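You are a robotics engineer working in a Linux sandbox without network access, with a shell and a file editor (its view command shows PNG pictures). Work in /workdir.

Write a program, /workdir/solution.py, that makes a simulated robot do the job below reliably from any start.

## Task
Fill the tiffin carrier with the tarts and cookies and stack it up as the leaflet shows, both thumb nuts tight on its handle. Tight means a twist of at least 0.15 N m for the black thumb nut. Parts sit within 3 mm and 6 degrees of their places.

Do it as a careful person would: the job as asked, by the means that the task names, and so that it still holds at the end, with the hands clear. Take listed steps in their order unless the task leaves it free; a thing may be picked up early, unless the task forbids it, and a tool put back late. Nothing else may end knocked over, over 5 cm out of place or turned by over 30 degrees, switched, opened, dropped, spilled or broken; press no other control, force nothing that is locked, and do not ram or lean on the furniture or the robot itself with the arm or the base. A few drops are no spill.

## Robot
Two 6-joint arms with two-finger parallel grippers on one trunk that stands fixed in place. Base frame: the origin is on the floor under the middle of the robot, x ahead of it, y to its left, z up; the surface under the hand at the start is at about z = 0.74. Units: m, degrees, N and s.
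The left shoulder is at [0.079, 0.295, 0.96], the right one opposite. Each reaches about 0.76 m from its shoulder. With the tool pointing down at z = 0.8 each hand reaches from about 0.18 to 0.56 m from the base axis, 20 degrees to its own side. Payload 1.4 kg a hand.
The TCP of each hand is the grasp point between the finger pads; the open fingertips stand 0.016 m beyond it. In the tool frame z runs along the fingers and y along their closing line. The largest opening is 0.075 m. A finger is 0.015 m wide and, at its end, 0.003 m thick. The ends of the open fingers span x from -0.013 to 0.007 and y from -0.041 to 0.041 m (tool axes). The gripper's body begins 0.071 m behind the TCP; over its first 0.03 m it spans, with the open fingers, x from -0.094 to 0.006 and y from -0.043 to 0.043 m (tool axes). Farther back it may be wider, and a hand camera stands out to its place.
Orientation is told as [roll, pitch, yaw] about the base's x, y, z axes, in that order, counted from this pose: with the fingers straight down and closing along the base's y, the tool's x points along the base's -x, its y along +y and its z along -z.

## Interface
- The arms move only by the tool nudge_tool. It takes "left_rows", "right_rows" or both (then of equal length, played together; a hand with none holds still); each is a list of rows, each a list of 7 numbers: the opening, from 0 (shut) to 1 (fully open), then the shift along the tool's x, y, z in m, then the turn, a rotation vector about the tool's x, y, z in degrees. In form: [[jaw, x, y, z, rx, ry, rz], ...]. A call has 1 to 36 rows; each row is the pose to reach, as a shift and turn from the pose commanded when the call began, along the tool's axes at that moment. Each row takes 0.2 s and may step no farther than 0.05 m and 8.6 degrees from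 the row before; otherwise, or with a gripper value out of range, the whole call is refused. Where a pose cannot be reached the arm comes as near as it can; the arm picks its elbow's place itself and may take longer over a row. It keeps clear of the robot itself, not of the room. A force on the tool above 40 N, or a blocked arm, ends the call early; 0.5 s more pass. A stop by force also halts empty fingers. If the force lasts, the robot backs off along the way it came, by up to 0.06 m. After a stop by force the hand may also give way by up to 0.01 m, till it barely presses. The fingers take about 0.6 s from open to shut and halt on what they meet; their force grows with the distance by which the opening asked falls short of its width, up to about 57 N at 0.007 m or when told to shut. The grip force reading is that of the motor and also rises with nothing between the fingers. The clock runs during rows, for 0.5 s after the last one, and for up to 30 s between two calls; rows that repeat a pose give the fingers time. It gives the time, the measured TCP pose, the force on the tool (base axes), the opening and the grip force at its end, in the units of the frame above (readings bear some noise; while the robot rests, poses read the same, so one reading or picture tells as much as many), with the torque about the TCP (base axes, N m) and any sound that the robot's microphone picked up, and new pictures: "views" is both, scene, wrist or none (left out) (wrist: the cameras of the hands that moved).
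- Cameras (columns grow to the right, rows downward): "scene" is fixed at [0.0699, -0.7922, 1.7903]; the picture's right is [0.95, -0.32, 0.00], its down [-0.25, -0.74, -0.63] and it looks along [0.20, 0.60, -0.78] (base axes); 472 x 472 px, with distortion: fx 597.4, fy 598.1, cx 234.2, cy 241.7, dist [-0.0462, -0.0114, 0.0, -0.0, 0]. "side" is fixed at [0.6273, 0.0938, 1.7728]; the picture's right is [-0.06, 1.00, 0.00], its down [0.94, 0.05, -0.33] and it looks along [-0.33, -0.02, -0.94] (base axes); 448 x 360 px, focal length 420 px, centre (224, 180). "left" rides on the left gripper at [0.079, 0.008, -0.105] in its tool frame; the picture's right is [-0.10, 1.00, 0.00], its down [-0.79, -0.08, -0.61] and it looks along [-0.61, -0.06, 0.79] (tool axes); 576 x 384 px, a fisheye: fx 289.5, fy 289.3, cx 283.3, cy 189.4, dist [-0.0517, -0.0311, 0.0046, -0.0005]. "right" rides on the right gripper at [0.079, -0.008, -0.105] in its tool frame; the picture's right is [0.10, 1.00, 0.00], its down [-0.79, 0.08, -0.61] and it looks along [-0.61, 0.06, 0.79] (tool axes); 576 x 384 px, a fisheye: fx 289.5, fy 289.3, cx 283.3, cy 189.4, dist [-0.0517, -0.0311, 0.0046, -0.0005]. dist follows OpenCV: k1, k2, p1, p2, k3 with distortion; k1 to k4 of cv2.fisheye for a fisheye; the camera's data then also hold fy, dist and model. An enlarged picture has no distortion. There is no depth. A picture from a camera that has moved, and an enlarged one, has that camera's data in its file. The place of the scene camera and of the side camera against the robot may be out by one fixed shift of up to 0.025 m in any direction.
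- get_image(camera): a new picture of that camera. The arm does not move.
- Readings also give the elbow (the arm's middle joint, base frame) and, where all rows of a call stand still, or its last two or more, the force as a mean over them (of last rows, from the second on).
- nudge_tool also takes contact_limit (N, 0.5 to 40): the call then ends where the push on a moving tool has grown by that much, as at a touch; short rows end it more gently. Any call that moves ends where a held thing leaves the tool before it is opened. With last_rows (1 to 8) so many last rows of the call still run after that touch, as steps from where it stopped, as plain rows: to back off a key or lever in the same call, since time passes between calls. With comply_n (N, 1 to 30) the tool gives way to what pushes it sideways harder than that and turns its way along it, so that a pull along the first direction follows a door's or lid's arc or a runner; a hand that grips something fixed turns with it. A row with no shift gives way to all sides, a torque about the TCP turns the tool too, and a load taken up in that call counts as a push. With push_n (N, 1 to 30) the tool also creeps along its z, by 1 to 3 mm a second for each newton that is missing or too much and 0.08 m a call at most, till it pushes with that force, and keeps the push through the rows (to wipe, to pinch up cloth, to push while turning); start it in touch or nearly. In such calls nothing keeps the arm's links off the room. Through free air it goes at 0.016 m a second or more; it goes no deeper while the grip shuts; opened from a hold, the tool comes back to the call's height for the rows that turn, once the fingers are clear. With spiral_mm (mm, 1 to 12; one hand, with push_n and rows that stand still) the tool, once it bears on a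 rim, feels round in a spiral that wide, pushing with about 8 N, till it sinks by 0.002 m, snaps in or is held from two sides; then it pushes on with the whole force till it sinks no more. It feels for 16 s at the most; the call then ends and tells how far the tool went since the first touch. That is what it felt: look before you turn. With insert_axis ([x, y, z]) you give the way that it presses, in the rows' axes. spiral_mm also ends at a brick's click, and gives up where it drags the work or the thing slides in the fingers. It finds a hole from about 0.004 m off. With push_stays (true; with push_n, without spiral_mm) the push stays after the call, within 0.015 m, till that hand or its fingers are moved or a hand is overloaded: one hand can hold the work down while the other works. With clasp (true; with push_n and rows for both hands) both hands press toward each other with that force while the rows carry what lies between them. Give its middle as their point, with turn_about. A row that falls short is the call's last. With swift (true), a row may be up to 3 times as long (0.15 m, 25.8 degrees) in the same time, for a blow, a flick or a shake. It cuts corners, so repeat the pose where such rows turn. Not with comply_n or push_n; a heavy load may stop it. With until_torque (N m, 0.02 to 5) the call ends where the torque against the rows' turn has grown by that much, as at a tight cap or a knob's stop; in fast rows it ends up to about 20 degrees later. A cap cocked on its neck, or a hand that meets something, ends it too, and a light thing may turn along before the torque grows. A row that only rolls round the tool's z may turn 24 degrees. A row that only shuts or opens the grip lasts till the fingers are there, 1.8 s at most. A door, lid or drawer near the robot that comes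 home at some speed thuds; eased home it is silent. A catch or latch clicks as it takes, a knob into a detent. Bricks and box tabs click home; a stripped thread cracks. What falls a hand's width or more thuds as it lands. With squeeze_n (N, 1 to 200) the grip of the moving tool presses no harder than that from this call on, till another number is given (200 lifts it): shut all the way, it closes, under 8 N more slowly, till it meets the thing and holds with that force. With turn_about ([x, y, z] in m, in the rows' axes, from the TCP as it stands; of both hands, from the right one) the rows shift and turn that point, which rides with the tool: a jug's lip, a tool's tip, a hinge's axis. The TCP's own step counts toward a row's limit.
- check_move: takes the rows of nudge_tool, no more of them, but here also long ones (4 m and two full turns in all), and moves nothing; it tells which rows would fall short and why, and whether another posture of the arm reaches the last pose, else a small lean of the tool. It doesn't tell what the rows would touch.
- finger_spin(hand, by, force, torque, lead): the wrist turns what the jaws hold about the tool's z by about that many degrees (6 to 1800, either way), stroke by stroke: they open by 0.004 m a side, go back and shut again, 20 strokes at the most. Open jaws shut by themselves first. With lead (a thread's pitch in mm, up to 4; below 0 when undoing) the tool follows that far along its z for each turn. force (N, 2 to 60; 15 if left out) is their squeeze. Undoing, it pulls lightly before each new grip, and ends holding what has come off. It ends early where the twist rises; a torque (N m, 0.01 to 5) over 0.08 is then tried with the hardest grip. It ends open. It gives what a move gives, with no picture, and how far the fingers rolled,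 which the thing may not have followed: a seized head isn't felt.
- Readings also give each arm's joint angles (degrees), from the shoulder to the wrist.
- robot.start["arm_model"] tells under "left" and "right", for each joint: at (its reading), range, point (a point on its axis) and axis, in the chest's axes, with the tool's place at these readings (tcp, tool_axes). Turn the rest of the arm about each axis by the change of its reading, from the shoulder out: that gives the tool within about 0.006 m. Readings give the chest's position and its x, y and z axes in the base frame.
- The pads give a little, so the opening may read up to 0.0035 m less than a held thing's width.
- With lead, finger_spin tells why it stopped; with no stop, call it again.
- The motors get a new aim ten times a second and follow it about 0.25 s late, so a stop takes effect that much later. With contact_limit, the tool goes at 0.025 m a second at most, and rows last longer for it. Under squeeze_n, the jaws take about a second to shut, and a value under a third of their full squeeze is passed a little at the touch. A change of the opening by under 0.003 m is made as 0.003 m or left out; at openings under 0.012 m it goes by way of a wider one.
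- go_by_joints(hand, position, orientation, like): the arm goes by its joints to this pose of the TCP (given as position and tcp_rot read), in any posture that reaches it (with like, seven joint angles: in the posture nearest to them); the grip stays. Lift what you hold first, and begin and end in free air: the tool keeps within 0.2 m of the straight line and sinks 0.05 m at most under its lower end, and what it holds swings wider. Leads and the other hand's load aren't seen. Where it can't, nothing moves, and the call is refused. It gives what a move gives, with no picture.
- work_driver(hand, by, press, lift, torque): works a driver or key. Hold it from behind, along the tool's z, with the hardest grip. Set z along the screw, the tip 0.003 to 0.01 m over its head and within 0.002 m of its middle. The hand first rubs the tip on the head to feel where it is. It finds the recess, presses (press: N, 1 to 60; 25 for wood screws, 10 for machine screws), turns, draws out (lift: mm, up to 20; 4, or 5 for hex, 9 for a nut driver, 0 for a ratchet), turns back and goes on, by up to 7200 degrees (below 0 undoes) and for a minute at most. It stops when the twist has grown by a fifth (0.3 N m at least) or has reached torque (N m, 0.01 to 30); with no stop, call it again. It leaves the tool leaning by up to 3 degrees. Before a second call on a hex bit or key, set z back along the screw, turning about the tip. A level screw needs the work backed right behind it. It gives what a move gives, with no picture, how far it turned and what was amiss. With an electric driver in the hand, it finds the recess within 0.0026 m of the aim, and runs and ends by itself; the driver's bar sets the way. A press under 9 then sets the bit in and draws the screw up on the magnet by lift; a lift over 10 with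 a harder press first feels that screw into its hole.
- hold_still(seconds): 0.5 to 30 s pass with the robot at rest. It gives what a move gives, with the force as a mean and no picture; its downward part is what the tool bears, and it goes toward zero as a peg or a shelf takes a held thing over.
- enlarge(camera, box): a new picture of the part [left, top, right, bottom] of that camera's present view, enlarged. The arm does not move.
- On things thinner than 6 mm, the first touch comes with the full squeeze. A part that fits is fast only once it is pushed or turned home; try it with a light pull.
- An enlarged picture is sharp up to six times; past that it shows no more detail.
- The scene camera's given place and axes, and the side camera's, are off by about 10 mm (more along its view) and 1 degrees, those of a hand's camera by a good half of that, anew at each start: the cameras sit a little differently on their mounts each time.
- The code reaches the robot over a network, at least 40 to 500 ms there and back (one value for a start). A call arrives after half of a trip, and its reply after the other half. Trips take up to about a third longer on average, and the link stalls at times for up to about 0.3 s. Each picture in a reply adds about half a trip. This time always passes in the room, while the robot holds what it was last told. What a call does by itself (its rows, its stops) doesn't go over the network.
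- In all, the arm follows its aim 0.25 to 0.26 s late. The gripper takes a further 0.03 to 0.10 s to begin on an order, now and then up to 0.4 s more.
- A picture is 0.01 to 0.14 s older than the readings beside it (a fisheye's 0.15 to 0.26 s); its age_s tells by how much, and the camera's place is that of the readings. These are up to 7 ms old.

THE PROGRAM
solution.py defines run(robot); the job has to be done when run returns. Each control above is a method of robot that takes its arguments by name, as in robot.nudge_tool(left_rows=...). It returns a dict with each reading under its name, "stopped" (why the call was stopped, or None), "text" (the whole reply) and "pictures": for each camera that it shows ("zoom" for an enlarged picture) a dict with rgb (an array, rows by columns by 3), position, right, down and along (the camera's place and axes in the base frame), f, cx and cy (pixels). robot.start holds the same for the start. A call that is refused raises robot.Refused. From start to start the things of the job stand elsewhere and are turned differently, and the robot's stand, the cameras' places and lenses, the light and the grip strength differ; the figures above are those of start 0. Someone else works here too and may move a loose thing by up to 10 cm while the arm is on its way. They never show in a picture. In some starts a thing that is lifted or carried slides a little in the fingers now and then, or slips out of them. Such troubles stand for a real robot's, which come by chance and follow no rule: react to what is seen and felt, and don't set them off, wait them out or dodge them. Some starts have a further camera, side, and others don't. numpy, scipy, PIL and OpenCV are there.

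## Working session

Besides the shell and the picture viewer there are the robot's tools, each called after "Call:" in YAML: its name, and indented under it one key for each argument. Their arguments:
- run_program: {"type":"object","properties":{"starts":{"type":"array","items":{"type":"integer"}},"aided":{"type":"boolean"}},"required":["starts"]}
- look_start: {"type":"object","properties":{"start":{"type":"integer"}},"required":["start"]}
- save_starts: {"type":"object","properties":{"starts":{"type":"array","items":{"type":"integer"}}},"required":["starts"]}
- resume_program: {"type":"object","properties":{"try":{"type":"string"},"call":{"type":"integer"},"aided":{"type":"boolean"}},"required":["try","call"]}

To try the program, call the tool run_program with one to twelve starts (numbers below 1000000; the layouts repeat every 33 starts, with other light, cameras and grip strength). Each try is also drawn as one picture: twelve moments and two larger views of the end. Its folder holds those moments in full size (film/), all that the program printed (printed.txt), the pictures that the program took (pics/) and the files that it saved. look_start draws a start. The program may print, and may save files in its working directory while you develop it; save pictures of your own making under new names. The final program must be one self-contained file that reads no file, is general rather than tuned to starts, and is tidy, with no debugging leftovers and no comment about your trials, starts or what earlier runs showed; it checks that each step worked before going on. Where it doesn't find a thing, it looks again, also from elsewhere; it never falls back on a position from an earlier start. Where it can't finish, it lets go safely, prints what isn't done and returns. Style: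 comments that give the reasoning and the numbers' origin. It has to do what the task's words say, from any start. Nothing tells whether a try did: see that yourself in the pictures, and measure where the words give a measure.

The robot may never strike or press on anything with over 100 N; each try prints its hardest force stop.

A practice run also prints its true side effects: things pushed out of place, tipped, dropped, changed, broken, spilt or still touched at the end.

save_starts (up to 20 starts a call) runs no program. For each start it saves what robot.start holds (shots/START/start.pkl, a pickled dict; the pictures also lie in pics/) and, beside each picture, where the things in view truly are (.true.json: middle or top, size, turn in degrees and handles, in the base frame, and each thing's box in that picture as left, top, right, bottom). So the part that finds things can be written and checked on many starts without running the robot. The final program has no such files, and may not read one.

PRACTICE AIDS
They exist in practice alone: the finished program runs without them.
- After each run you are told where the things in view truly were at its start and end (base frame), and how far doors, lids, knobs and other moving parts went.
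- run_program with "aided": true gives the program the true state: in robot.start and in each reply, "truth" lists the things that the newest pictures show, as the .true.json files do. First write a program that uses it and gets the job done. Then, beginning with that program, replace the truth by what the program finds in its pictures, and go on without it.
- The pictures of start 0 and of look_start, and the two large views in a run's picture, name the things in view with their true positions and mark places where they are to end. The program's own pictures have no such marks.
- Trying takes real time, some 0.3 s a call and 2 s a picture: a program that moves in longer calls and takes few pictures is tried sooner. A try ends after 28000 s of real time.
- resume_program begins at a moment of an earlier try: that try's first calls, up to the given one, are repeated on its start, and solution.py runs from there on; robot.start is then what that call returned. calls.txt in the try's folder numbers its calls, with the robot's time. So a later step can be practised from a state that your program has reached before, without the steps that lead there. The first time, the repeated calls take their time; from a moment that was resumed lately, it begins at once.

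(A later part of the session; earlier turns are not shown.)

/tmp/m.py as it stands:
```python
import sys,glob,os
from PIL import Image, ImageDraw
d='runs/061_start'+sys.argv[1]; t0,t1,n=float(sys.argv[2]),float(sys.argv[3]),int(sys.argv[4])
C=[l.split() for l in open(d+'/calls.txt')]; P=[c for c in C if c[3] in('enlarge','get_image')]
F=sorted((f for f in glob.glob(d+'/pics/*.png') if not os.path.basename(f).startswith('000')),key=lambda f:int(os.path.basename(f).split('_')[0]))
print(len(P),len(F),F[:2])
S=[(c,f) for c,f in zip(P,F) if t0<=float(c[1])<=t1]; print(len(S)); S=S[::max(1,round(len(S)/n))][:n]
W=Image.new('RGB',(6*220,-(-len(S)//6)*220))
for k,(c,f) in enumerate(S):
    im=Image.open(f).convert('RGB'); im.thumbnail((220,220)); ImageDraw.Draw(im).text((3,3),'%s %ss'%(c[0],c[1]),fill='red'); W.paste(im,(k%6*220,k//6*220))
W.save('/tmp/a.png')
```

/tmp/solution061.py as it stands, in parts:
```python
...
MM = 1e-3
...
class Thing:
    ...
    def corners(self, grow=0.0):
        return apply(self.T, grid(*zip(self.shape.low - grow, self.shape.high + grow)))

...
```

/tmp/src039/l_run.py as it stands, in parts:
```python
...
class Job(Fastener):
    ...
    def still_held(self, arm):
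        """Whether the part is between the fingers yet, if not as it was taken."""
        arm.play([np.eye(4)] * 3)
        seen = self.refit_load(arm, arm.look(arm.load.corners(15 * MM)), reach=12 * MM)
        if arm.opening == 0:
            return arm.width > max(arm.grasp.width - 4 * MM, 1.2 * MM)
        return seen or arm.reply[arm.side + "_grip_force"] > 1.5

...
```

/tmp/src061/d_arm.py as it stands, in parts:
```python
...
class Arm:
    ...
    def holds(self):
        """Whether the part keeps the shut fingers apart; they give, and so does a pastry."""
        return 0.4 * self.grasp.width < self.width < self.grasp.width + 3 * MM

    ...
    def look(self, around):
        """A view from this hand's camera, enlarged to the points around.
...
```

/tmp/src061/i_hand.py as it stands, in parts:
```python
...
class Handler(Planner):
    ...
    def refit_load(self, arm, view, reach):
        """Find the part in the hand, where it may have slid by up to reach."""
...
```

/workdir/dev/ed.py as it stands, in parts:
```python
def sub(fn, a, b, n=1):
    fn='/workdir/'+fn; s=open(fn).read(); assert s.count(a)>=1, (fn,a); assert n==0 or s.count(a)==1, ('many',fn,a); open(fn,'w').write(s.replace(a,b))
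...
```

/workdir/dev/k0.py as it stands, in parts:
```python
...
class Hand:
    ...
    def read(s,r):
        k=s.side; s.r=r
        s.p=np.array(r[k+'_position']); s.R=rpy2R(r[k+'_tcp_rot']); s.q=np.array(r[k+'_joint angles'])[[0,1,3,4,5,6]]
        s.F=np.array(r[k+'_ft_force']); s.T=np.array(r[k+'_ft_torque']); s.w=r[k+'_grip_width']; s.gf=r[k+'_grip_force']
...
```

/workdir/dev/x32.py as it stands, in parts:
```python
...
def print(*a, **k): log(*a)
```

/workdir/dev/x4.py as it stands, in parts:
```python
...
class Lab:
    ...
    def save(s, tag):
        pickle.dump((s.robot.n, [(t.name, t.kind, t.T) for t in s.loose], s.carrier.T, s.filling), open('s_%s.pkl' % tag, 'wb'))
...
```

View /tmp/a.png

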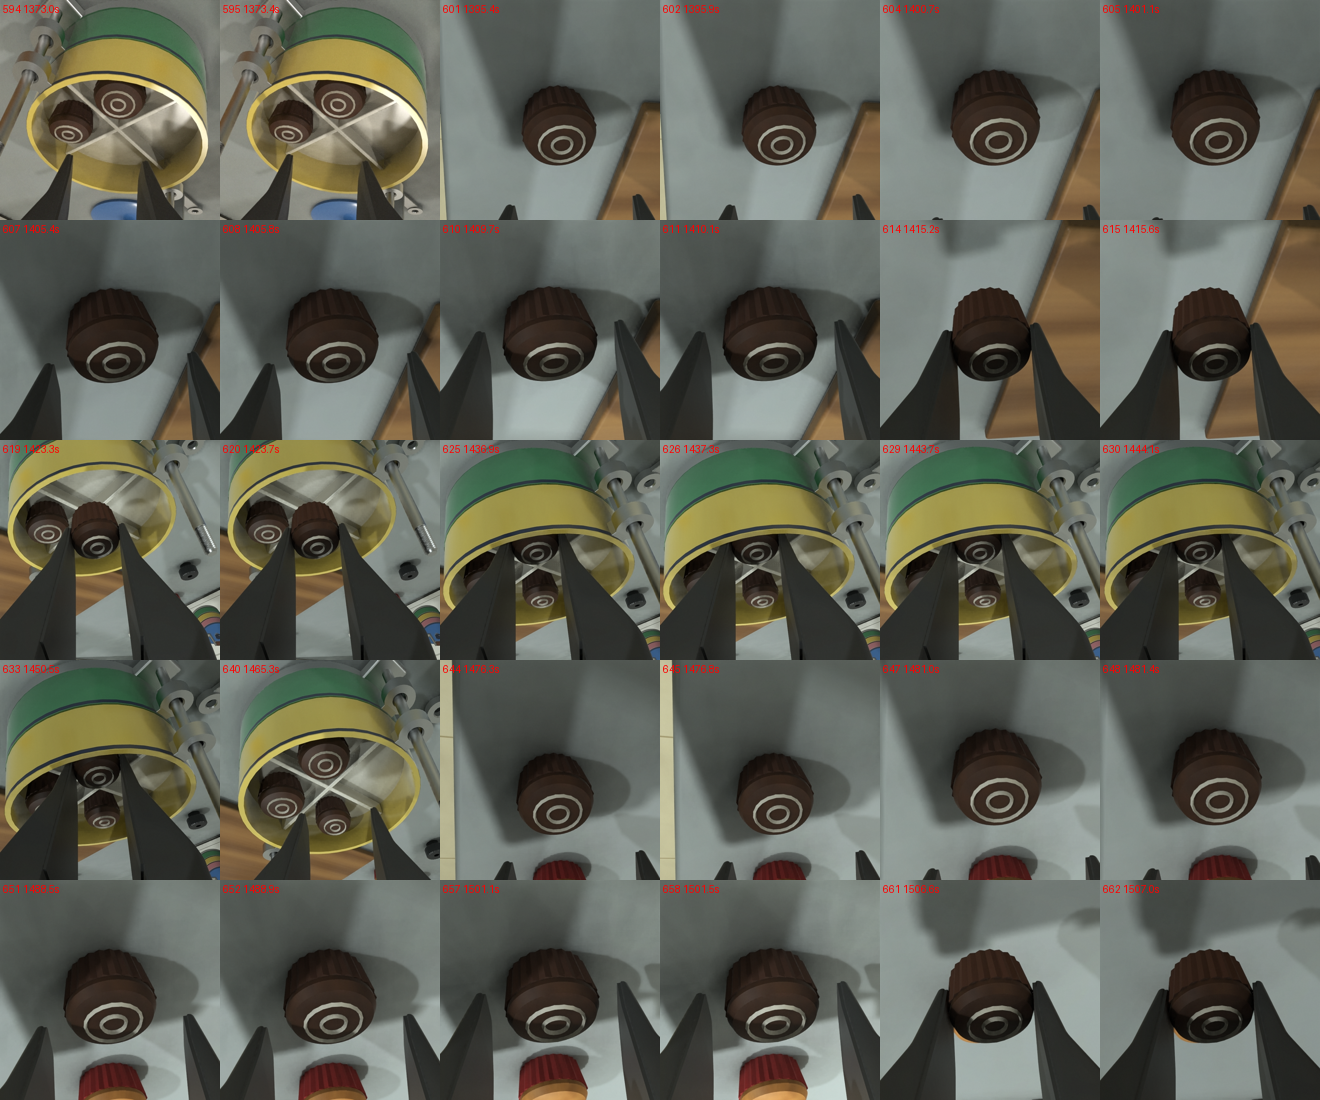

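```bash
cd /workdir; python /tmp/m.py 291 1555 1614 24; cp /tmp/a.png /tmp/b.png; awk '$4=="get_image"{if($1-l>20)print $1,$2; l=$1}' runs/061_start281/calls.txt | tr '\n' ';'; grep -h "pick \(pink\|yellow\|green\)" runs/05[5-7]_*/log.txt | awk '{for(i=1;i<=NF;i++) if($i=="cost") c=$(i+1); if(c>8) print}' | cut -c1-130 | head -20
```

```text
368 368 ['runs/061_start291/pics/007_left.png', 'runs/061_start291/pics/012_left.png']
13
497 1033.6;1113 2114.7;1288 2496.6;1441 2834.1;1936 3883.3;2062 4178.6;2138 4360.2;2207 4521.1;2269 4668.9; 64 pick green at 264.1 338.2 740.0 lean 0 left cost 9.1 yaw 63 tilt 40 -> 430.4 6.2 752.9 lean 1 yaw -75 tilt 41
 68 pick green at 265.7 337.9 740.3 lean 0 left cost 8.9 yaw 63 tilt 40 -> 430.4 6.2 752.9 lean 1 yaw -75 tilt 41
 236 pick yellow at 264.1 238.0 740.0 lean 0 left cost 12.3 yaw -106 tilt 40 -> 440.7 51.1 782.5 lean 1 yaw 59 tilt 39
 241 pick yellow at 263.4 239.8 740.5 lean 1 left cost 12.1 yaw -106 tilt 40 -> 440.7 51.1 782.5 lean 1 yaw 59 tilt 39
 1216 pick pink at 740.0 178.0 740.0 lean 0 left cost 10.4 yaw -30 tilt 52 -> 466.3 -16.9 811.4 lean 0 yaw -64 tilt 52
 1221 pick pink at 741.9 176.3 744.2 lean 1 left cost 10.1 yaw -30 tilt 53 -> 466.3 -16.9 811.4 lean 0 yaw -64 tilt 52
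 622 pick pink at 654.0 518.0 740.0 lean 0 left cost 8.2 yaw 42 tilt 40 -> 415.7 125.1 810.5 lean 0 yaw -51 tilt 40
 629 pick pink at 653.0 520.5 740.0 lean 0 left cost 8.1 yaw 44 tilt 40 -> 417.3 126.8 811.3 lean 0 yaw -46 tilt 40
 41 pick green at 254.6 347.5 740.0 lean 0 left cost 10.2 yaw 101 tilt 40 -> 460.5 37.4 748.0 lean 0 yaw -83 tilt 40
 45 pick green at 257.4 364.0 762.7 lean 27 left cost 8.6 yaw 126 tilt 20 -> 460.5 37.4 748.0 lean 0 yaw -68 tilt 40
 51 pick green at 257.4 364.0 762.7 lean 27 left cost 8.7 yaw 112 tilt 16 -> 460.5 37.4 748.0 lean 0 yaw -83 tilt 40
 92 pick green at 276.7 422.0 813.8 lean 93 left cost 14.8 yaw 90 tilt -53 -> 460.5 37.4 748.0 lean 0 yaw -98 tilt 40
 98 pick green at 276.7 422.0 813.8 lean 93 left cost 15.8 yaw 90 tilt -41 -> 460.5 37.4 748.0 lean 0 yaw -98 tilt 52
```

View /tmp/b.png

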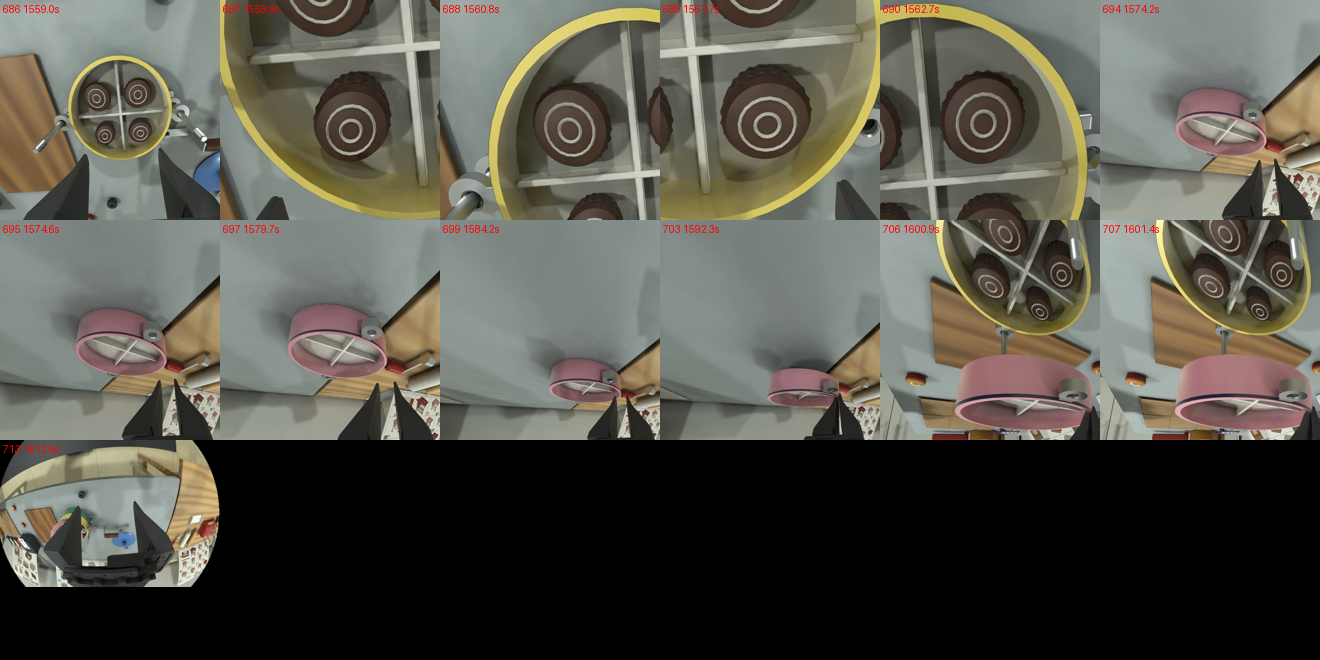

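```bash
cd /workdir; cat > /tmp/tw.py <<'E'
import glob,re,numpy as np,collections
R=collections.defaultdict(list)
for d in sorted(glob.glob('runs/04[79]_*')+glob.glob('runs/05[5-7]_*')):
    try: L=open(d+'/log.txt').read().split('\n'); C=open(d+'/calls.log').read().split('\n')
    except: continue
    W={}
    for l in C:
        m=re.match(r'(\d+) (\w+) rows \d+ pos .* w (\S+) gf (\S+)',l)
        if m: W[int(m[1])]=(m[2],float(m[3]))
    for i,l in enumerate(L):
        m=re.match(r' (\d+) pick (green|yellow|pink) at .* (\w+) cost (\S+) yaw (\S+) tilt (\S+)',l)
        if not m: continue
        n0=None
        for k in L[i+1:]:
            g=re.match(r'\s+(\d+) grip (\S+) -> (\S+)',k)
            if g and n0 is None: n0=int(g[1]); continue
            if g:
                ws=[W[n][1] for n in range(n0,int(g[1])) if n in W and W[n][0]==m[3]]
                if ws: R['wall' if float(m[4])>6.6 and float(m[6])>38 else 'div'].append((d[5:],m[4],m[6],ws[0],min(ws),max(ws),len(ws)))
                break
            if ' pick ' in k: break
print(collections.Counter(r[4] for r in R['div']).most_common()); [print(r) for r in R['wall']]
E
python /tmp/tw.py; sed -n '704,714p' runs/061_start291/calls.txt; cat runs/061_start291/pics/*70[5-9]_zoom.json | head -c 600
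```

```text
[(2.3, 46), (2.2, 35), (2.0, 28), (2.4, 27), (2.1, 18), (1.9, 15), (0.0, 5), (2.5, 2)]
('047_start116', '11.2', '52', 1.9, 1.9, 1.9, 77)
('047_start126', '8.2', '40', 1.5, 1.5, 1.5, 24)
('049_start160', '10.1', '41', 3.0, 3.0, 3.0, 27)
('055_start194', '8.9', '40', 3.0, 3.0, 3.0, 16)
('056_start198', '12.1', '40', 1.4, 1.4, 1.4, 8)
('056_start215', '10.1', '53', 2.7, 2.5, 2.7, 79)
('056_start225', '7.9', '41', 1.9, 1.8, 1.9, 26)
('057_start258', '7.8', '41', 1.5, 1.5, 1.5, 16)
704 1594.5 s nudge_tool
705 1600.7 s nudge_tool
706 1600.9 s enlarge
707 1601.4 s enlarge
708 1603.1 s nudge_tool
709 1604.7 s nudge_tool
710 1606.4 s nudge_tool
711 1609.6 s nudge_tool
712 1612.6 s nudge_tool
713 1612.9 s get_image
714 1614.2 s nudge_tool
{"position": [0.2816, -0.0478, 0.8833], "right": [0.9724, 0.183, 0.1445], "down": [-0.0055, -0.6013, 0.799], "along": [0.2332, -0.7777, -0.5837], "f": 1363.7, "cx": 372.2, "cy": 644.1, "age_s": 0.203}{"position": [0.2816, -0.0478, 0.8833], "right": [0.9724, 0.183, 0.1445], "down": [-0.0055, -0.6013, 0.799], "along": [0.2332, -0.7777, -0.5837], "f": 1363.7, "cx": 372.2, "cy": 644.1, "age_s": 0.215}{"position": [0.2809, -0.0503, 0.8566], "right": [0.9716, 0.1823, 0.1507], "down": [-0.0089, -0.6086, 0.7934], "along": [0.2363, -0.7722, -0.5897], "f": 1264.6, "cx": 325.5, "cy": 473.5, "age_s": 0.21
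```

```bash
cd /workdir; python - <<'E'
from PIL import Image
import glob,os
d='runs/061_start291'
C=[l.split() for l in open(d+'/calls.txt')]; P=[c for c in C if c[3] in('enlarge','get_image')]
F=sorted((f for f in glob.glob(d+'/pics/*.png') if not os.path.basename(f).startswith('000')),key=lambda f:int(os.path.basename(f).split('_')[0]))
M={int(c[0]):f for c,f in zip(P,F)}
W=Image.new('RGB',(1320,440))
for k,n in enumerate((703,706,707)):
    im=Image.open(M[n]).convert('RGB'); im=im.resize((440,int(440*im.size[1]/im.size[0]))); W.paste(im,(k*440,0))
W.save('/tmp/b.png')
E
```

```text
(no output)
```

View /tmp/b.png

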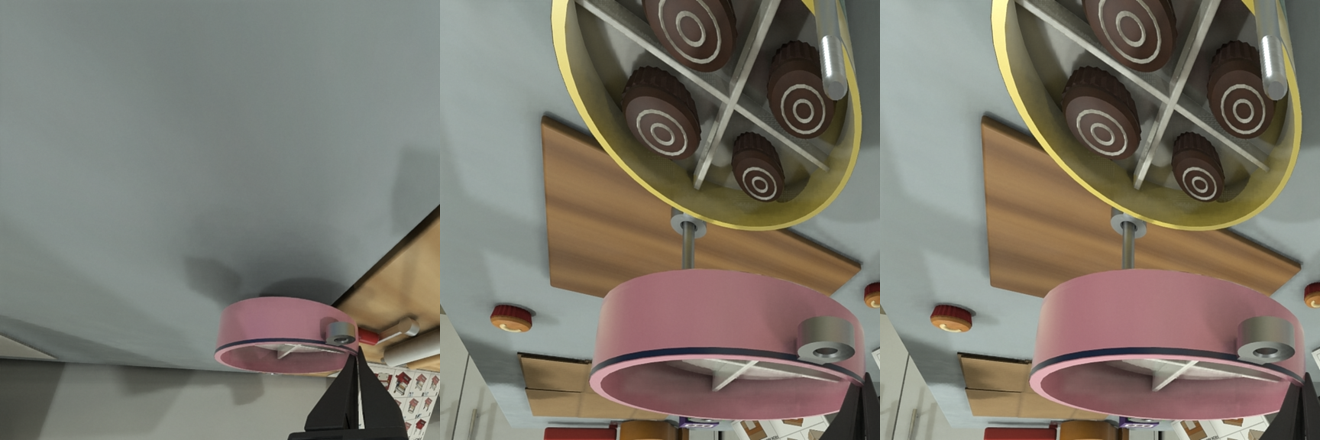

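```bash
cd /workdir && grep -n "def holds" -A14 src/d_arm.py && grep -n "holds()" src/*.py && cat build.sh
```

```text
198:    def holds(self):
199-        """Whether the part keeps the shut fingers apart; they give, and so does a pastry."""
200-        return 0.4 * self.grasp.width < self.width < self.grasp.width + 3 * MM
201-
202-    def picture(self):
203-        return self.robot.get_image(camera=self.side)["pictures"][self.side]
204-
205-    def look(self, around):
206-        """A view from this hand's camera, enlarged to the points around.
207-
208-        A picture is older than the readings beside it, so it is taken again if the arm was still creeping.
209-        """
210-        self.lens.T = self.T @ self.mount
211-        u = np.clip(self.lens.project(around), 0, self.lens.size - 1)
212-        middle, half = (u.min(0) + u.max(0)) / 2, max(np.ptp(u, axis=0).max() / 2, 40)
src/i_hand.py:137:        if not arm.holds():
src/i_hand.py:158:        if not arm.holds():
src/l_run.py:24:                if not arm.holds():
#!/bin/bash
# build.sh [dev files...]: solution.py = src/*.py + the given development files
cd /workdir; cat src/*.py "$@" > solution.py; python -c "import ast;ast.parse(open('/workdir/solution.py').read())"
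```

```bash
cd /workdir && sed -n 120,175p src/i_hand.py; sed -n 1,70p src/l_run.py; grep -n "Grasp(" src/*.py
```

```text
                thing.examined = False
                return False
            grasp = self.revised(arm, thing, grasp)
            if not grasp:
                return False
            goal = lifted(thing.T @ grasp.T, height)
            if not arm.follow([goal], pace=0.01, rest=0, shake=True):
                raise Failed("the hand met something over the %s" % thing.name)
            arm.confirm(goal, 14 * MM)
            arm.settle(goal, within=2.5 * MM if height == CLOSE else 1.4 * MM)
        if grasp in PUSHES:
            self.push(arm, thing, grasp)
            return False
        if thing.small:
            self.look_at_part(arm, thing)  # its size tells best how far off it is, and a grip spoils that
        arm.grasp, arm.origin, arm.looks = grasp, thing.T, 1
        arm.grip(0, squeeze_n=SQUEEZE.get(thing.kind, 200))
        if not arm.holds():
            arm.grip(self.opening_for(thing, grasp))
            raise Failed("the fingers did not close on the %s" % thing.name)
        arm.load, arm.held = thing, inv(arm.T) @ thing.T
        # Where a hold falls under 0.6 of the set squeeze, the fingers shut by 3 mm more, which can dent a pastry.
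        light = thing.kind == "pastry" and arm.reply[arm.side + "_grip_force"] < LIGHT_HOLD
        arm.follow([lifted(arm.T, HOVER)], pace=0.012, **({"squeeze_n": 1} if light else {}))
        self.check_load(arm, arm.look(thing.corners(10 * MM)))
        return True

    def push(self, arm, thing, push):
        """Make the stroke from beside the part, draw back from it, and see where it has got to."""
        end = thing.T @ push.stroke @ push.T
        if not arm.follow([end], pace=0.005, rest=2):
            raise Failed("the hand met something beside the %s" % thing.name)
        thing.T, thing.pushed = thing.T @ push.travel, True
        arm.follow([thing.T @ push.T, lifted(thing.T @ push.T, HOVER)], pace=0.008, rest=0, shake=True)
        thing.examined = self.look_at_part(arm, thing)

    def check_load(self, arm, view):
        """See that the part is in the hand, and how; where something hides it, the fingers still feel it."""
        if not arm.holds():
            raise Lost("the %s is no longer in the hand" % arm.load.name)
        if not self.refit_load(arm, view, 6 * MM):
            self.refit_load(arm, view, 12 * MM)

    def refit_load(self, arm, view, reach):
        """Find the part in the hand, where it may have slid by up to reach."""
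        thing = arm.load
        seen = squashed(arm) if thing.kind == "pastry" else thing.at(thing.T)
        spin = {"pastry": 6, "nut": 0.5}.get(thing.kind, 3)
        steps = steps_around(view, thing.middle, reach, 6 * MM, MM, 0 if thing.small else 3)
        if not refit(seen, view, [3, 3, 3, spin, spin, spin], steps, self.neighbours(thing, view)):
            return False
        if thing.small:
            # Its tilt is seen too roughly to steer by, and its distance is told only by its size. For a pastry the
            # mean of all looks is taken; a nut, whose sides the fingers hide, keeps the distance it had before the grip.
            arm.looks += 1
            d, sight = seen.middle - thing.middle, unit(thing.middle - view.eye)


# ---------------------------------------------------------------------------------------------
# The whole job, and getting over setbacks.
# ---------------------------------------------------------------------------------------------
SETBACKS = 7  # a step is given up after so many


class Job(Fastener):
    def open_steps(self):
        """The leaflet's steps that are still to do, each in words and as a piece of work toward it."""
        steps = [(self.carrier, "finding the parts", self.first_survey), (self.seated, "setting the base ready", self.seat_base)]
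        for k, name in enumerate(LARGE):
            steps.append((name in self.stacked, "the %s" % (name + " tier" if name in TIERS else name), partial(self.stack, name)))
            if name in TIERS:
                steps.append((self.filled > k, "the four %s pastries" % PASTRIES[k], partial(self.fill, PASTRIES[k])))
        steps += [(len(self.nuts) == 2, "putting on the nuts", self.start_nut), (self.tight, "tightening the nuts", self.fasten)]
        return [(words, work) for done, words, work in steps if not done]

    def empty_hands(self):
        for arm in self.arms:
            if arm.load:
                arm.grip(0)  # time for the fingers to close if the part has gone
                if not arm.holds():
                    self.falls[arm.load.name] = arm.load.middle[:2]
                    self.loose, arm.load = [t for t in self.loose if t is not arm.load], None
            if arm.opening == 0 and not arm.load:
                arm.grip(min(arm.width + 9 * MM, OPEN))
        for arm in self.arms:
            if arm.load:
                self.check_load(arm, arm.look(arm.load.corners(15 * MM)))
                move = self.move_aside(arm.load, [Move(0.0, arm, arm.grasp)])
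                self.put_down(arm, move.end if move.arm else arm.origin)

    def recover(self, sway):
        """Set down what is held and find out how things stand, on the table and on the carrier."""
        self.empty_hands()
        if not self.carrier:
            return
        self.survey(sway)
        for name in LARGE[len(self.stacked):][:1]:
            # The part that is due and isn't on the table may have slid down the rods.
            if self.filled >= min(len(self.stacked), 3) and all(t.name != name for t in self.loose):
                self.check_stacked(self.go_to_see(raised(self.carrier.T, LEVELS[name] + 0.01)), name)
        if self.stacked and self.stacked[-1] in TIERS:
            self.review()
        if "handle" in self.stacked:
            for owner in self.arms:
                self.nuts.setdefault(owner, ROD_TOP - 8 * MM)
                if not self.look_at_nut(self.go_to_see(self.nut_of(owner).T), owner):
                    del self.nuts[owner]

    def go_to_see(self, T):
        for arm, pose in self.viewpoints(pos(T)):
            self.go(arm, pose, OPEN)
            return arm
        raise Failed("no hand can get a view of the carrier")

    def do(self, troubles):
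        """Work through the steps; troubles are the errors that count as a setback."""
        setbacks, sound = {}, True
        while self.open_steps():
            words, work = self.open_steps()[0]
            try:
                if sound:
                    work()
                else:
                    self.recover(sway=setbacks.get(words, 1) % 3 - 1)
                sound = True
            except troubles as trouble:
src/e_grasp.py:29:    return [Grasp((0, 0, z), 0, tilt, depth, width, 12, cost=cost)
src/e_grasp.py:35:    return [Grasp(turn(z=yaw)[:3, :3] @ [beyond, 0, z], yaw, tilt, 0, width, 12, cost=cost) for yaw in (-5, 0, 5)
src/e_grasp.py:45:    "base": [Grasp((ROD_X / MM, 0, 105), yaw, tilt, 5, 6, 22, cost=abs(abs(yaw) - 90) / 45)
src/e_grasp.py:48:    "tier": [Grasp(turn(z=yaw)[:3, :3] @ [along, 0, 5 + 5.5 * math.sin(math.radians(tilt))], yaw, tilt, 0, 3, 16)
src/e_grasp.py:51:            + [Grasp(turn(z=yaw)[:3, :3] @ [0, 54.5 * side, 24], yaw, tilt, 4, 3, 16, cost=tilt / 6)
src/e_grasp.py:53:    "lid": [Grasp((0, 0, 19.5), yaw, tilt, 7, 19.6, 16) for yaw in range(0, 180, 15) for tilt in TILTS],
src/e_grasp.py:56:    "handle": [Grasp((0, 0, 47), 90, tilt, 10, 57.6, 16) for tilt in TILTS]
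src/e_grasp.py:57:              + [Grasp((0, 0, 47), 90, tilt, 4, 57.6, 16, cost=8) for tilt in (-105, -90, -75, -58, -50, -42, 75, 90, 105)]
src/e_grasp.py:58:              + [Grasp((0, 0, 49.5), 0, tilt, 8, 18, 16, cost=6) for tilt in TILTS],
src/e_grasp.py:59:    "nut": [Grasp((0, 0, 12), 0, tilt, 6, 23.7, 14) for tilt in BACK_TILTS + TILTS] + STRETCHING["nut"] + righting(11.5, 23.7),
src/e_grasp.py:61:    "pastry": [Grasp((0, 0, 13.4), 0, tilt, 5.5, 29.4, 12, roll, cost=abs(roll) / 20 + 2 * (tilt < -20))
src/e_grasp.py:65:FISHING = [Grasp((0, 0, z), 0, tilt * s, 1, 29.4, 12, cost=3) for s in SIDES for tilt in range(60, 121, 10) for z in (9, 12, 15)]
src/e_grasp.py:66:FISHING += [Grasp((x, 0, 10.5), 0, 0, depth, 21, 12, 90 * s, cost=1 + abs(x) / 8 - depth / 4)
src/k_nuts.py:19:        poses = np.array([Grasp((0, 0, 12), yaw, tilt, 6.5, 0, 0).T for yaw in np.arange(360, 0, -STROKE_STEP)])
```

```bash
cd /workdir && diff <(cat /tmp/solution061.py) solution.py; ls runs/061_start291; tail -30 runs/061_start291/printed.txt; sed -n '700,712p' runs/061_start291/calls.txt | cut -c1-300
```

```text
887a888
>     # Held across its grip, it points at the camera and may hide the rods, so it is rather held by its two posts.
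890c891
<               + [Grasp((0, 0, 49.5), 0, tilt, 8, 18, 16, cost=0.5) for tilt in TILTS],
---
>               + [Grasp((0, 0, 49.5), 0, tilt, 8, 18, 16, cost=6) for tilt in TILTS],
2119c2120
<         thing = arm.load
---
>         thing, carrier = arm.load, self.carrier.T
2131a2133,2135
>             # With the rods hidden, the fits of the round carrier wander. At 10 degrees the handle would pass beside the rods.
>             if thing.kind == "handle" and abs(gap(carrier, self.carrier.T)[5]) > 4.5:
>                 raise Lost("the rods are not to be seen past the handle")
calls.txt
film
film.png
pics
printed.txt
solution.py
Setback with the green tier: the green slipped in the fingers.
Setback with the four chocolate pastries: the chocolate slipped in the fingers.
Setback with the pink tier: the pink is no longer in the hand.
Setback with the pink tier: the pink does not sit in its place.
Setback with the pink tier: the pink does not sit in its place.
Setback with the pink tier: the left hand fell short of its goal.
Setback with the pink tier: the pink does not sit in its place.
Setback with the pink tier: the pink does not sit in its place.
Setback with the pink tier: the left hand fell short of its goal.
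Setback with the pink tier: the pink does not sit in its place.
Not done: the pink tier, the four cashew pastries, the lid, the handle, putting on the nuts, tightening the nuts.
700 1588.1 s nudge_tool
701 1589.7 s nudge_tool
702 1592.0 s nudge_tool
703 1592.3 s enlarge
704 1594.5 s nudge_tool
705 1600.7 s nudge_tool
706 1600.9 s enlarge
707 1601.4 s enlarge
708 1603.1 s nudge_tool
709 1604.7 s nudge_tool
710 1606.4 s nudge_tool
711 1609.6 s nudge_tool
712 1612.6 s nudge_tool
```

```bash
cd /workdir && for d in runs/061_*; do echo $d $(stat -c %y $d/printed.txt | cut -c12-19) $(stat -c %y $(ls $d/pics/* | head -1) | cut -c12-19) $(wc -l < $d/calls.txt); done; ls -dt runs/* | head -20
```

```text
runs/061_start266 13:50:11 00:00:00 1712
runs/061_start269 13:37:33 00:00:00 1335
runs/061_start272 13:51:43 00:00:00 1770
runs/061_start275 13:43:34 00:00:00 1465
runs/061_start278 13:42:03 00:00:00 1487
runs/061_start281 13:57:28 00:00:00 2329
runs/061_start284 13:40:52 00:00:00 1373
runs/061_start287 13:40:40 00:00:00 1345
runs/061_start290 13:39:22 00:00:00 1285
runs/061_start291 13:25:34 00:00:00 939
runs/061_start293 13:40:35 00:00:00 1443
runs/061_start296 13:41:03 00:00:00 1458
runs/061_start281
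runs/061_start272
runs/061_start266
runs/061_start275
runs/061_start278
runs/061_start296
runs/061_start284
runs/061_start287
runs/061_start293
runs/061_start290
runs/061_start269
runs/061_start291
runs/060_start258
runs/060_start225
runs/059_start225
runs/059_start258
runs/059_start215
runs/058_start259
runs/058_start253
runs/058_start199
```

```bash
cd /workdir && sed -n 163,200p src/i_hand.py; grep -n "check_load\|slipped" src/*.py; sed -n 70,110p src/l_run.py; grep -n "def refit" -A28 src/*.py | grep -v i_hand | head -50
```

```text
    def refit_load(self, arm, view, reach):
        """Find the part in the hand, where it may have slid by up to reach."""
        thing = arm.load
        seen = squashed(arm) if thing.kind == "pastry" else thing.at(thing.T)
        spin = {"pastry": 6, "nut": 0.5}.get(thing.kind, 3)
        steps = steps_around(view, thing.middle, reach, 6 * MM, MM, 0 if thing.small else 3)
        if not refit(seen, view, [3, 3, 3, spin, spin, spin], steps, self.neighbours(thing, view)):
            return False
        if thing.small:
            # Its tilt is seen too roughly to steer by, and its distance is told only by its size. For a pastry the
            # mean of all looks is taken; a nut, whose sides the fingers hide, keeps the distance it had before the grip.
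            arm.looks += 1
            d, sight = seen.middle - thing.middle, unit(thing.middle - view.eye)
            seen.T = shift(*(d - (d @ sight) * sight * (1 - (thing.kind == "pastry") / arm.looks))) @ thing.T
        thing.T, arm.held = seen.T, inv(arm.T) @ seen.T
        return True

    def let_go(self, arm):
        """Open the fingers no wider than it takes, and rise. Spread against a tier's walls, they would take it along."""
        in_tier, arm.load = arm.load.kind == "pastry" and self.in_carrier(arm.load), None
        arm.grip(arm.grasp.parting)
        top, narrow = lifted(arm.T, HOVER), arm.grasp.parting - 3.2 * MM  # the least step that the fingers make is 3 mm
        if arm.width < arm.grasp.parting - 0.9 * MM:
            arm.grip(min(arm.width, narrow))
        elif in_tier:
            arm.follow([lifted(arm.T, 12 * MM)], pace=0.008, rest=0)  # now the tips are over the pastry's rim
            arm.grip(narrow)
        arm.follow([top], pace=0.01, rest=0, shake=True)

    def put_down(self, arm, place):
        """Set the part in the hand on the table, having seen that the place is still bare."""
        thing = arm.load
        self.go(arm, raised(place, HOVER) @ inv(arm.held))
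        view = arm.look(np.r_[thing.corners(8 * MM), thing.at(place).corners(15 * MM)])
        self.check_load(arm, view)
        points = ground(0)[footprint([thing.at(place)], 6 * MM) & self.bare]
        for other in self.things():
            points = points[~other.shape.hides(apply(inv(other.T), points), apply(inv(other.T), view.eye))]
src/d_arm.py:141:            raise Lost("the %s slipped in the fingers" % self.load.name)
src/f_find.py:313:    fall is the place over which the handle slipped out of a hand, if it did.
src/g_room.py:24:        self.falls = {}  # by name, the places over which parts slipped out of a hand
src/i_hand.py:144:        self.check_load(arm, arm.look(thing.corners(10 * MM)))
src/i_hand.py:156:    def check_load(self, arm, view):
src/i_hand.py:197:        self.check_load(arm, view)
src/j_job.py:25:        self.check_load(arm, view)
src/l_run.py:31:                self.check_load(arm, arm.look(arm.load.corners(15 * MM)))
            except troubles as trouble:
                print("Setback with %s: %s." % (words, trouble))
                setbacks[words], sound = setbacks.get(words, 0) + 1, False
                if setbacks[words] > SETBACKS:
                    return

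    def withdraw(self, troubles):
        for action in [self.empty_hands] * 3 + [partial(self.park, arm) for arm in self.arms]:
            try:
                action()
            except troubles as trouble:
                print("Setback in withdrawing: %s." % trouble)


def run(robot):
    job = Job(robot)
    troubles = Failed, robot.Refused, ValueError, IndexError  # the last two come of pictures that show nothing to go by
    job.do(troubles)
    job.withdraw(troubles)
    undone = [words for words, _ in job.open_steps()]
    print("Not done: %s." % ", ".join(undone) if undone else "The carrier is filled and stacked, and both nuts are tight.")
--
```

```bash
cd /workdir && cat > /tmp/e.py <<'EOF'
exec(open('dev/ed.py').read())
sub('src/d_arm.py','''        """Whether the part keeps the shut fingers apart; they give, and so does a pastry."""
        return 0.4 * self.grasp.width < self.width < self.grasp.width + 3 * MM
''','''        """Whether the part keeps the shut fingers apart; the pads give by about 3 mm, and a pastry gives too."""
        return min(0.4 * self.grasp.width, self.grasp.width - 2.7 * MM) < self.width < self.grasp.width + 3 * MM
''')
sub('src/i_hand.py','''    def check_load(self, arm, view):
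        """See that the part is in the hand, and how; where something hides it, the fingers still feel it."""
        if not arm.holds():
''','''    def still_held(self, arm):
        """Whether the load is in the hand. The pads may close right over a tier's thin wall; then a picture decides."""
        thing = arm.load
        return arm.holds() or thing.kind == "tier" and self.refit_load(arm, arm.look(thing.corners(10 * MM)), 6 * MM)

    def check_load(self, arm, view):
        """See that the part is in the hand, and how; where something hides it, the fingers still feel it."""
        if not self.still_held(arm):
''')
sub('src/l_run.py','''                if not arm.holds():
                    self.falls''','''                if not self.still_held(arm):
                    self.falls''')
EOF
python /tmp/e.py && ./build.sh && diff /tmp/solution061.py solution.py; python -m pyflakes solution.py 2>&1 | head; sed -n 125,150p src/d_arm.py; sed -n 205,225p src/d_arm.py; grep -n "^def refit" -A25 solution.py; sed -n 10,45p src/j_job.py
```

```text
802,803c802,803
<         """Whether the part keeps the shut fingers apart; they give, and so does a pastry."""
<         return 0.4 * self.grasp.width < self.width < self.grasp.width + 3 * MM
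---
>         """Whether the part keeps the shut fingers apart; the pads give by about 3 mm, and a pastry gives too."""
>         return min(0.4 * self.grasp.width, self.grasp.width - 2.7 * MM) < self.width < self.grasp.width + 3 * MM
887a888
>     # Held across its grip, it points at the camera and may hide the rods, so it is rather held by its two posts.
890c891
<               + [Grasp((0, 0, 49.5), 0, tilt, 8, 18, 16, cost=0.5) for tilt in TILTS],
---
>               + [Grasp((0, 0, 49.5), 0, tilt, 8, 18, 16, cost=6) for tilt in TILTS],
1945a1947,1951
>     def still_held(self, arm):
>         """Whether the load is in the hand. The pads may close right over a tier's thin wall; then a picture decides."""
>         thing = arm.load
>         return arm.holds() or thing.kind == "tier" and self.refit_load(arm, arm.look(thing.corners(10 * MM)), 6 * MM)
> 
1948c1954
<         if not arm.holds():
---
>         if not self.still_held(arm):
2119c2125
<         thing = arm.load
---
>         thing, carrier = arm.load, self.carrier.T
2131a2138,2140
>             # With the rods hidden, the fits of the round carrier wander. At 10 degrees the handle would pass beside the rods.
>             if thing.kind == "handle" and abs(gap(carrier, self.carrier.T)[5]) > 4.5:
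>                 raise Lost("the rods are not to be seen past the handle")
2490c2499
<                 if not arm.holds():
---
>                 if not self.still_held(arm):
python3.13: No module named pyflakes
        """T, moved to or from the waist as far as shoulder and elbow need for this margin, and turned as far as the wrist does."""
        out = unit((pos(T) - self.kin.waist) * [1, 1, 0])
        poses = np.array([shift(*out * d) @ T for d in sorted(span(0.15, 0.005), key=abs)])
        angles = self.angles_for(poses[np.minimum(self.spare(poses)[:, 1:3].min(1), margin).argmax()])
        return self.pose_at(np.clip(angles, *(self.kin.limits + [margin, -margin]).T))

    def call(self, name, **arguments):
        reply = getattr(self.robot, name)(**arguments)
        self.take(reply)
        return reply

    def play(self, steps, **options):
        """Play rows, given as poses relative to the tool; tells whether they ran to their end."""
        rows = [[self.opening / OPEN, *pos(S), *Rotation.from_matrix(S[:3, :3]).as_rotvec(degrees=True)] for S in steps]
        reply = self.call("nudge_tool", **{self.side + "_rows": np.round(rows, 6).tolist()}, **options)
        if self.load and "left the tool" in (reply["stopped"] or ""):
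            raise Lost("the %s slipped in the fingers" % self.load.name)
        return not reply["stopped"]

    def follow(self, path, pace=0.03, rest=1, shake=False, **options):
        """Go through the poses at up to pace (m) a row, setting out and arriving gently.

        Rows are reckoned from the measured pose, so whatever the soft joints fell short by is made up.
        """
        path = [self.T, *path]
        gaps = [gap(a, b) for a, b in zip(path, path[1:])]
    def look(self, around):
        """A view from this hand's camera, enlarged to the points around.

        A picture is older than the readings beside it, so it is taken again if the arm was still creeping.
        """
        self.lens.T = self.T @ self.mount
        u = np.clip(self.lens.project(around), 0, self.lens.size - 1)
        middle, half = (u.min(0) + u.max(0)) / 2, max(np.ptp(u, axis=0).max() / 2, 40)
        box = np.r_[np.maximum(middle - half, 0), np.minimum(middle + half, self.lens.size)].astype(int).tolist()
        for _ in range(4):
            before, view = pos(self.T), self.view_of(self.robot.enlarge(camera=self.side, box=box)["pictures"]["zoom"], self.width)
            self.take_angles(view.angles)
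            if norm(pos(self.T) - before) < 0.6 * MM:
                break
        return view

    def view_of(self, picture, opening):
        angles = self.kin.solve(reported_camera(picture) @ inv(self.told_mount))
        T = self.pose_at(angles)
        view = View(picture, T @ self.mount)
        view.arm, view.angles = self, angles
1814:def refit(thing, view, spread, steps, others=(), least=SEEN):
1815-    """Fit the thing to the view (spread in mm and degrees); it stays as it was if the view doesn't bear it out."""
1816-    spread = np.multiply(spread, [MM, MM, MM, 1, 1, 1])
1817-    T, support = fit(thing, [view], spread, others, steps)
1818-    if support > least and thing.kind in ("base", "tier", "lid"):
1819-        for turned in turned_to_eyes(thing.at(T), view, others):
1820-            T, support = fit(turned, [view], spread, others)
1821-    if support > least:
1822-        thing.T = T
1823-    return support > least
1824-
1825-
1826-def squashed(arm):
1827-    """The pastry in the hand: it is as narrow as the opening along the closing line, and else keeps its shape."""
1828-    pastry, way = arm.load, arm.held[1, :3]
1829-    squash = np.eye(4)
1830-    squash[:3, :3] -= max(1 - arm.width / arm.grasp.width, 0) * np.outer(way, way)
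1831-    squash[:2] *= 0.987 if pastry.name == "pineapple" else 1  # as measured, this kind is a little narrower
1832-    return Thing(pastry.name, pastry.kind, pastry.T, Shape(Placed(pastry.shape.solids[0], squash)))
1833-
1834-
1835-class Handler(Planner):
1836-    def refit_standing(self, thing, view, others=None, just_seen=False):
1837-        """Refit a part that stands where it was last seen.
1838-
1839-        From another posture it seems up to 8 mm off, in height too; if just seen from near here, by a third of that.
    return Shape(*shape.solids, *[Placed(solid, T) for solid in SHAPES[kind].solids])


class Stacker(Handler):
    def __init__(self, robot):
        super().__init__(robot)
        self.filled = 0  # how many tiers have been seen to be rightly filled
        self.rounds = 0  # how often the open tier has been found wanting

    def look_at_work(self, arm, just_seen=False):
        """Find the part in the hand and the carrier in one picture, so that the arm's errors cancel between them."""
        if arm.load.small:
            view = self.look_at_carrier(arm, arm.load)
        else:
            view = self.refit_carrier(arm.look(np.r_[arm.load.bulk(2 * MM), self.carrier.bulk(8 * MM)]), just_seen)
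        self.check_load(arm, view)

    def aim(self, arm, place, height=0.0):
        """The tool pose that brings the part in the hand height over its place in the carrier."""
        return self.carrier.T @ raised(place, height) @ inv(arm.held)

    def misses(self, thing, place):
        """By how much each of the part's holes is off its rod's tip, in the carrier's frame."""
        holes = np.array([[ROD_X * s, 0, HOLES[thing.kind]] for s in ((0,) if thing.small else SIDES)])
        return apply(inv(self.carrier.T) @ thing.T, holes) - np.c_[apply(place, holes)[:, :2], np.full(len(holes), ROD_TOP)]

    def hover(self, arm, place, height):
        """Bring the part in the hand straight over its place; the arm gets there up to 8 mm off, and its camera tells how."""
        # From there a large part hides most of the carrier, so it is first held a little beyond, as the camera sees it.
        goal = self.aim(arm, place, height)
        sight = unit((pos(self.carrier.T) - pos(goal @ arm.mount)) * [1, 1, 0])
        beyond = arm.within_reach(shift(*sight * 45 * MM) @ lifted(goal, 15 * MM))
        peek = not arm.load.small and self.clear_test(arm, arm.opening, 0.01)(beyond)
        if peek:
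            self.go(arm, beyond)
            self.look_at_work(arm)
```

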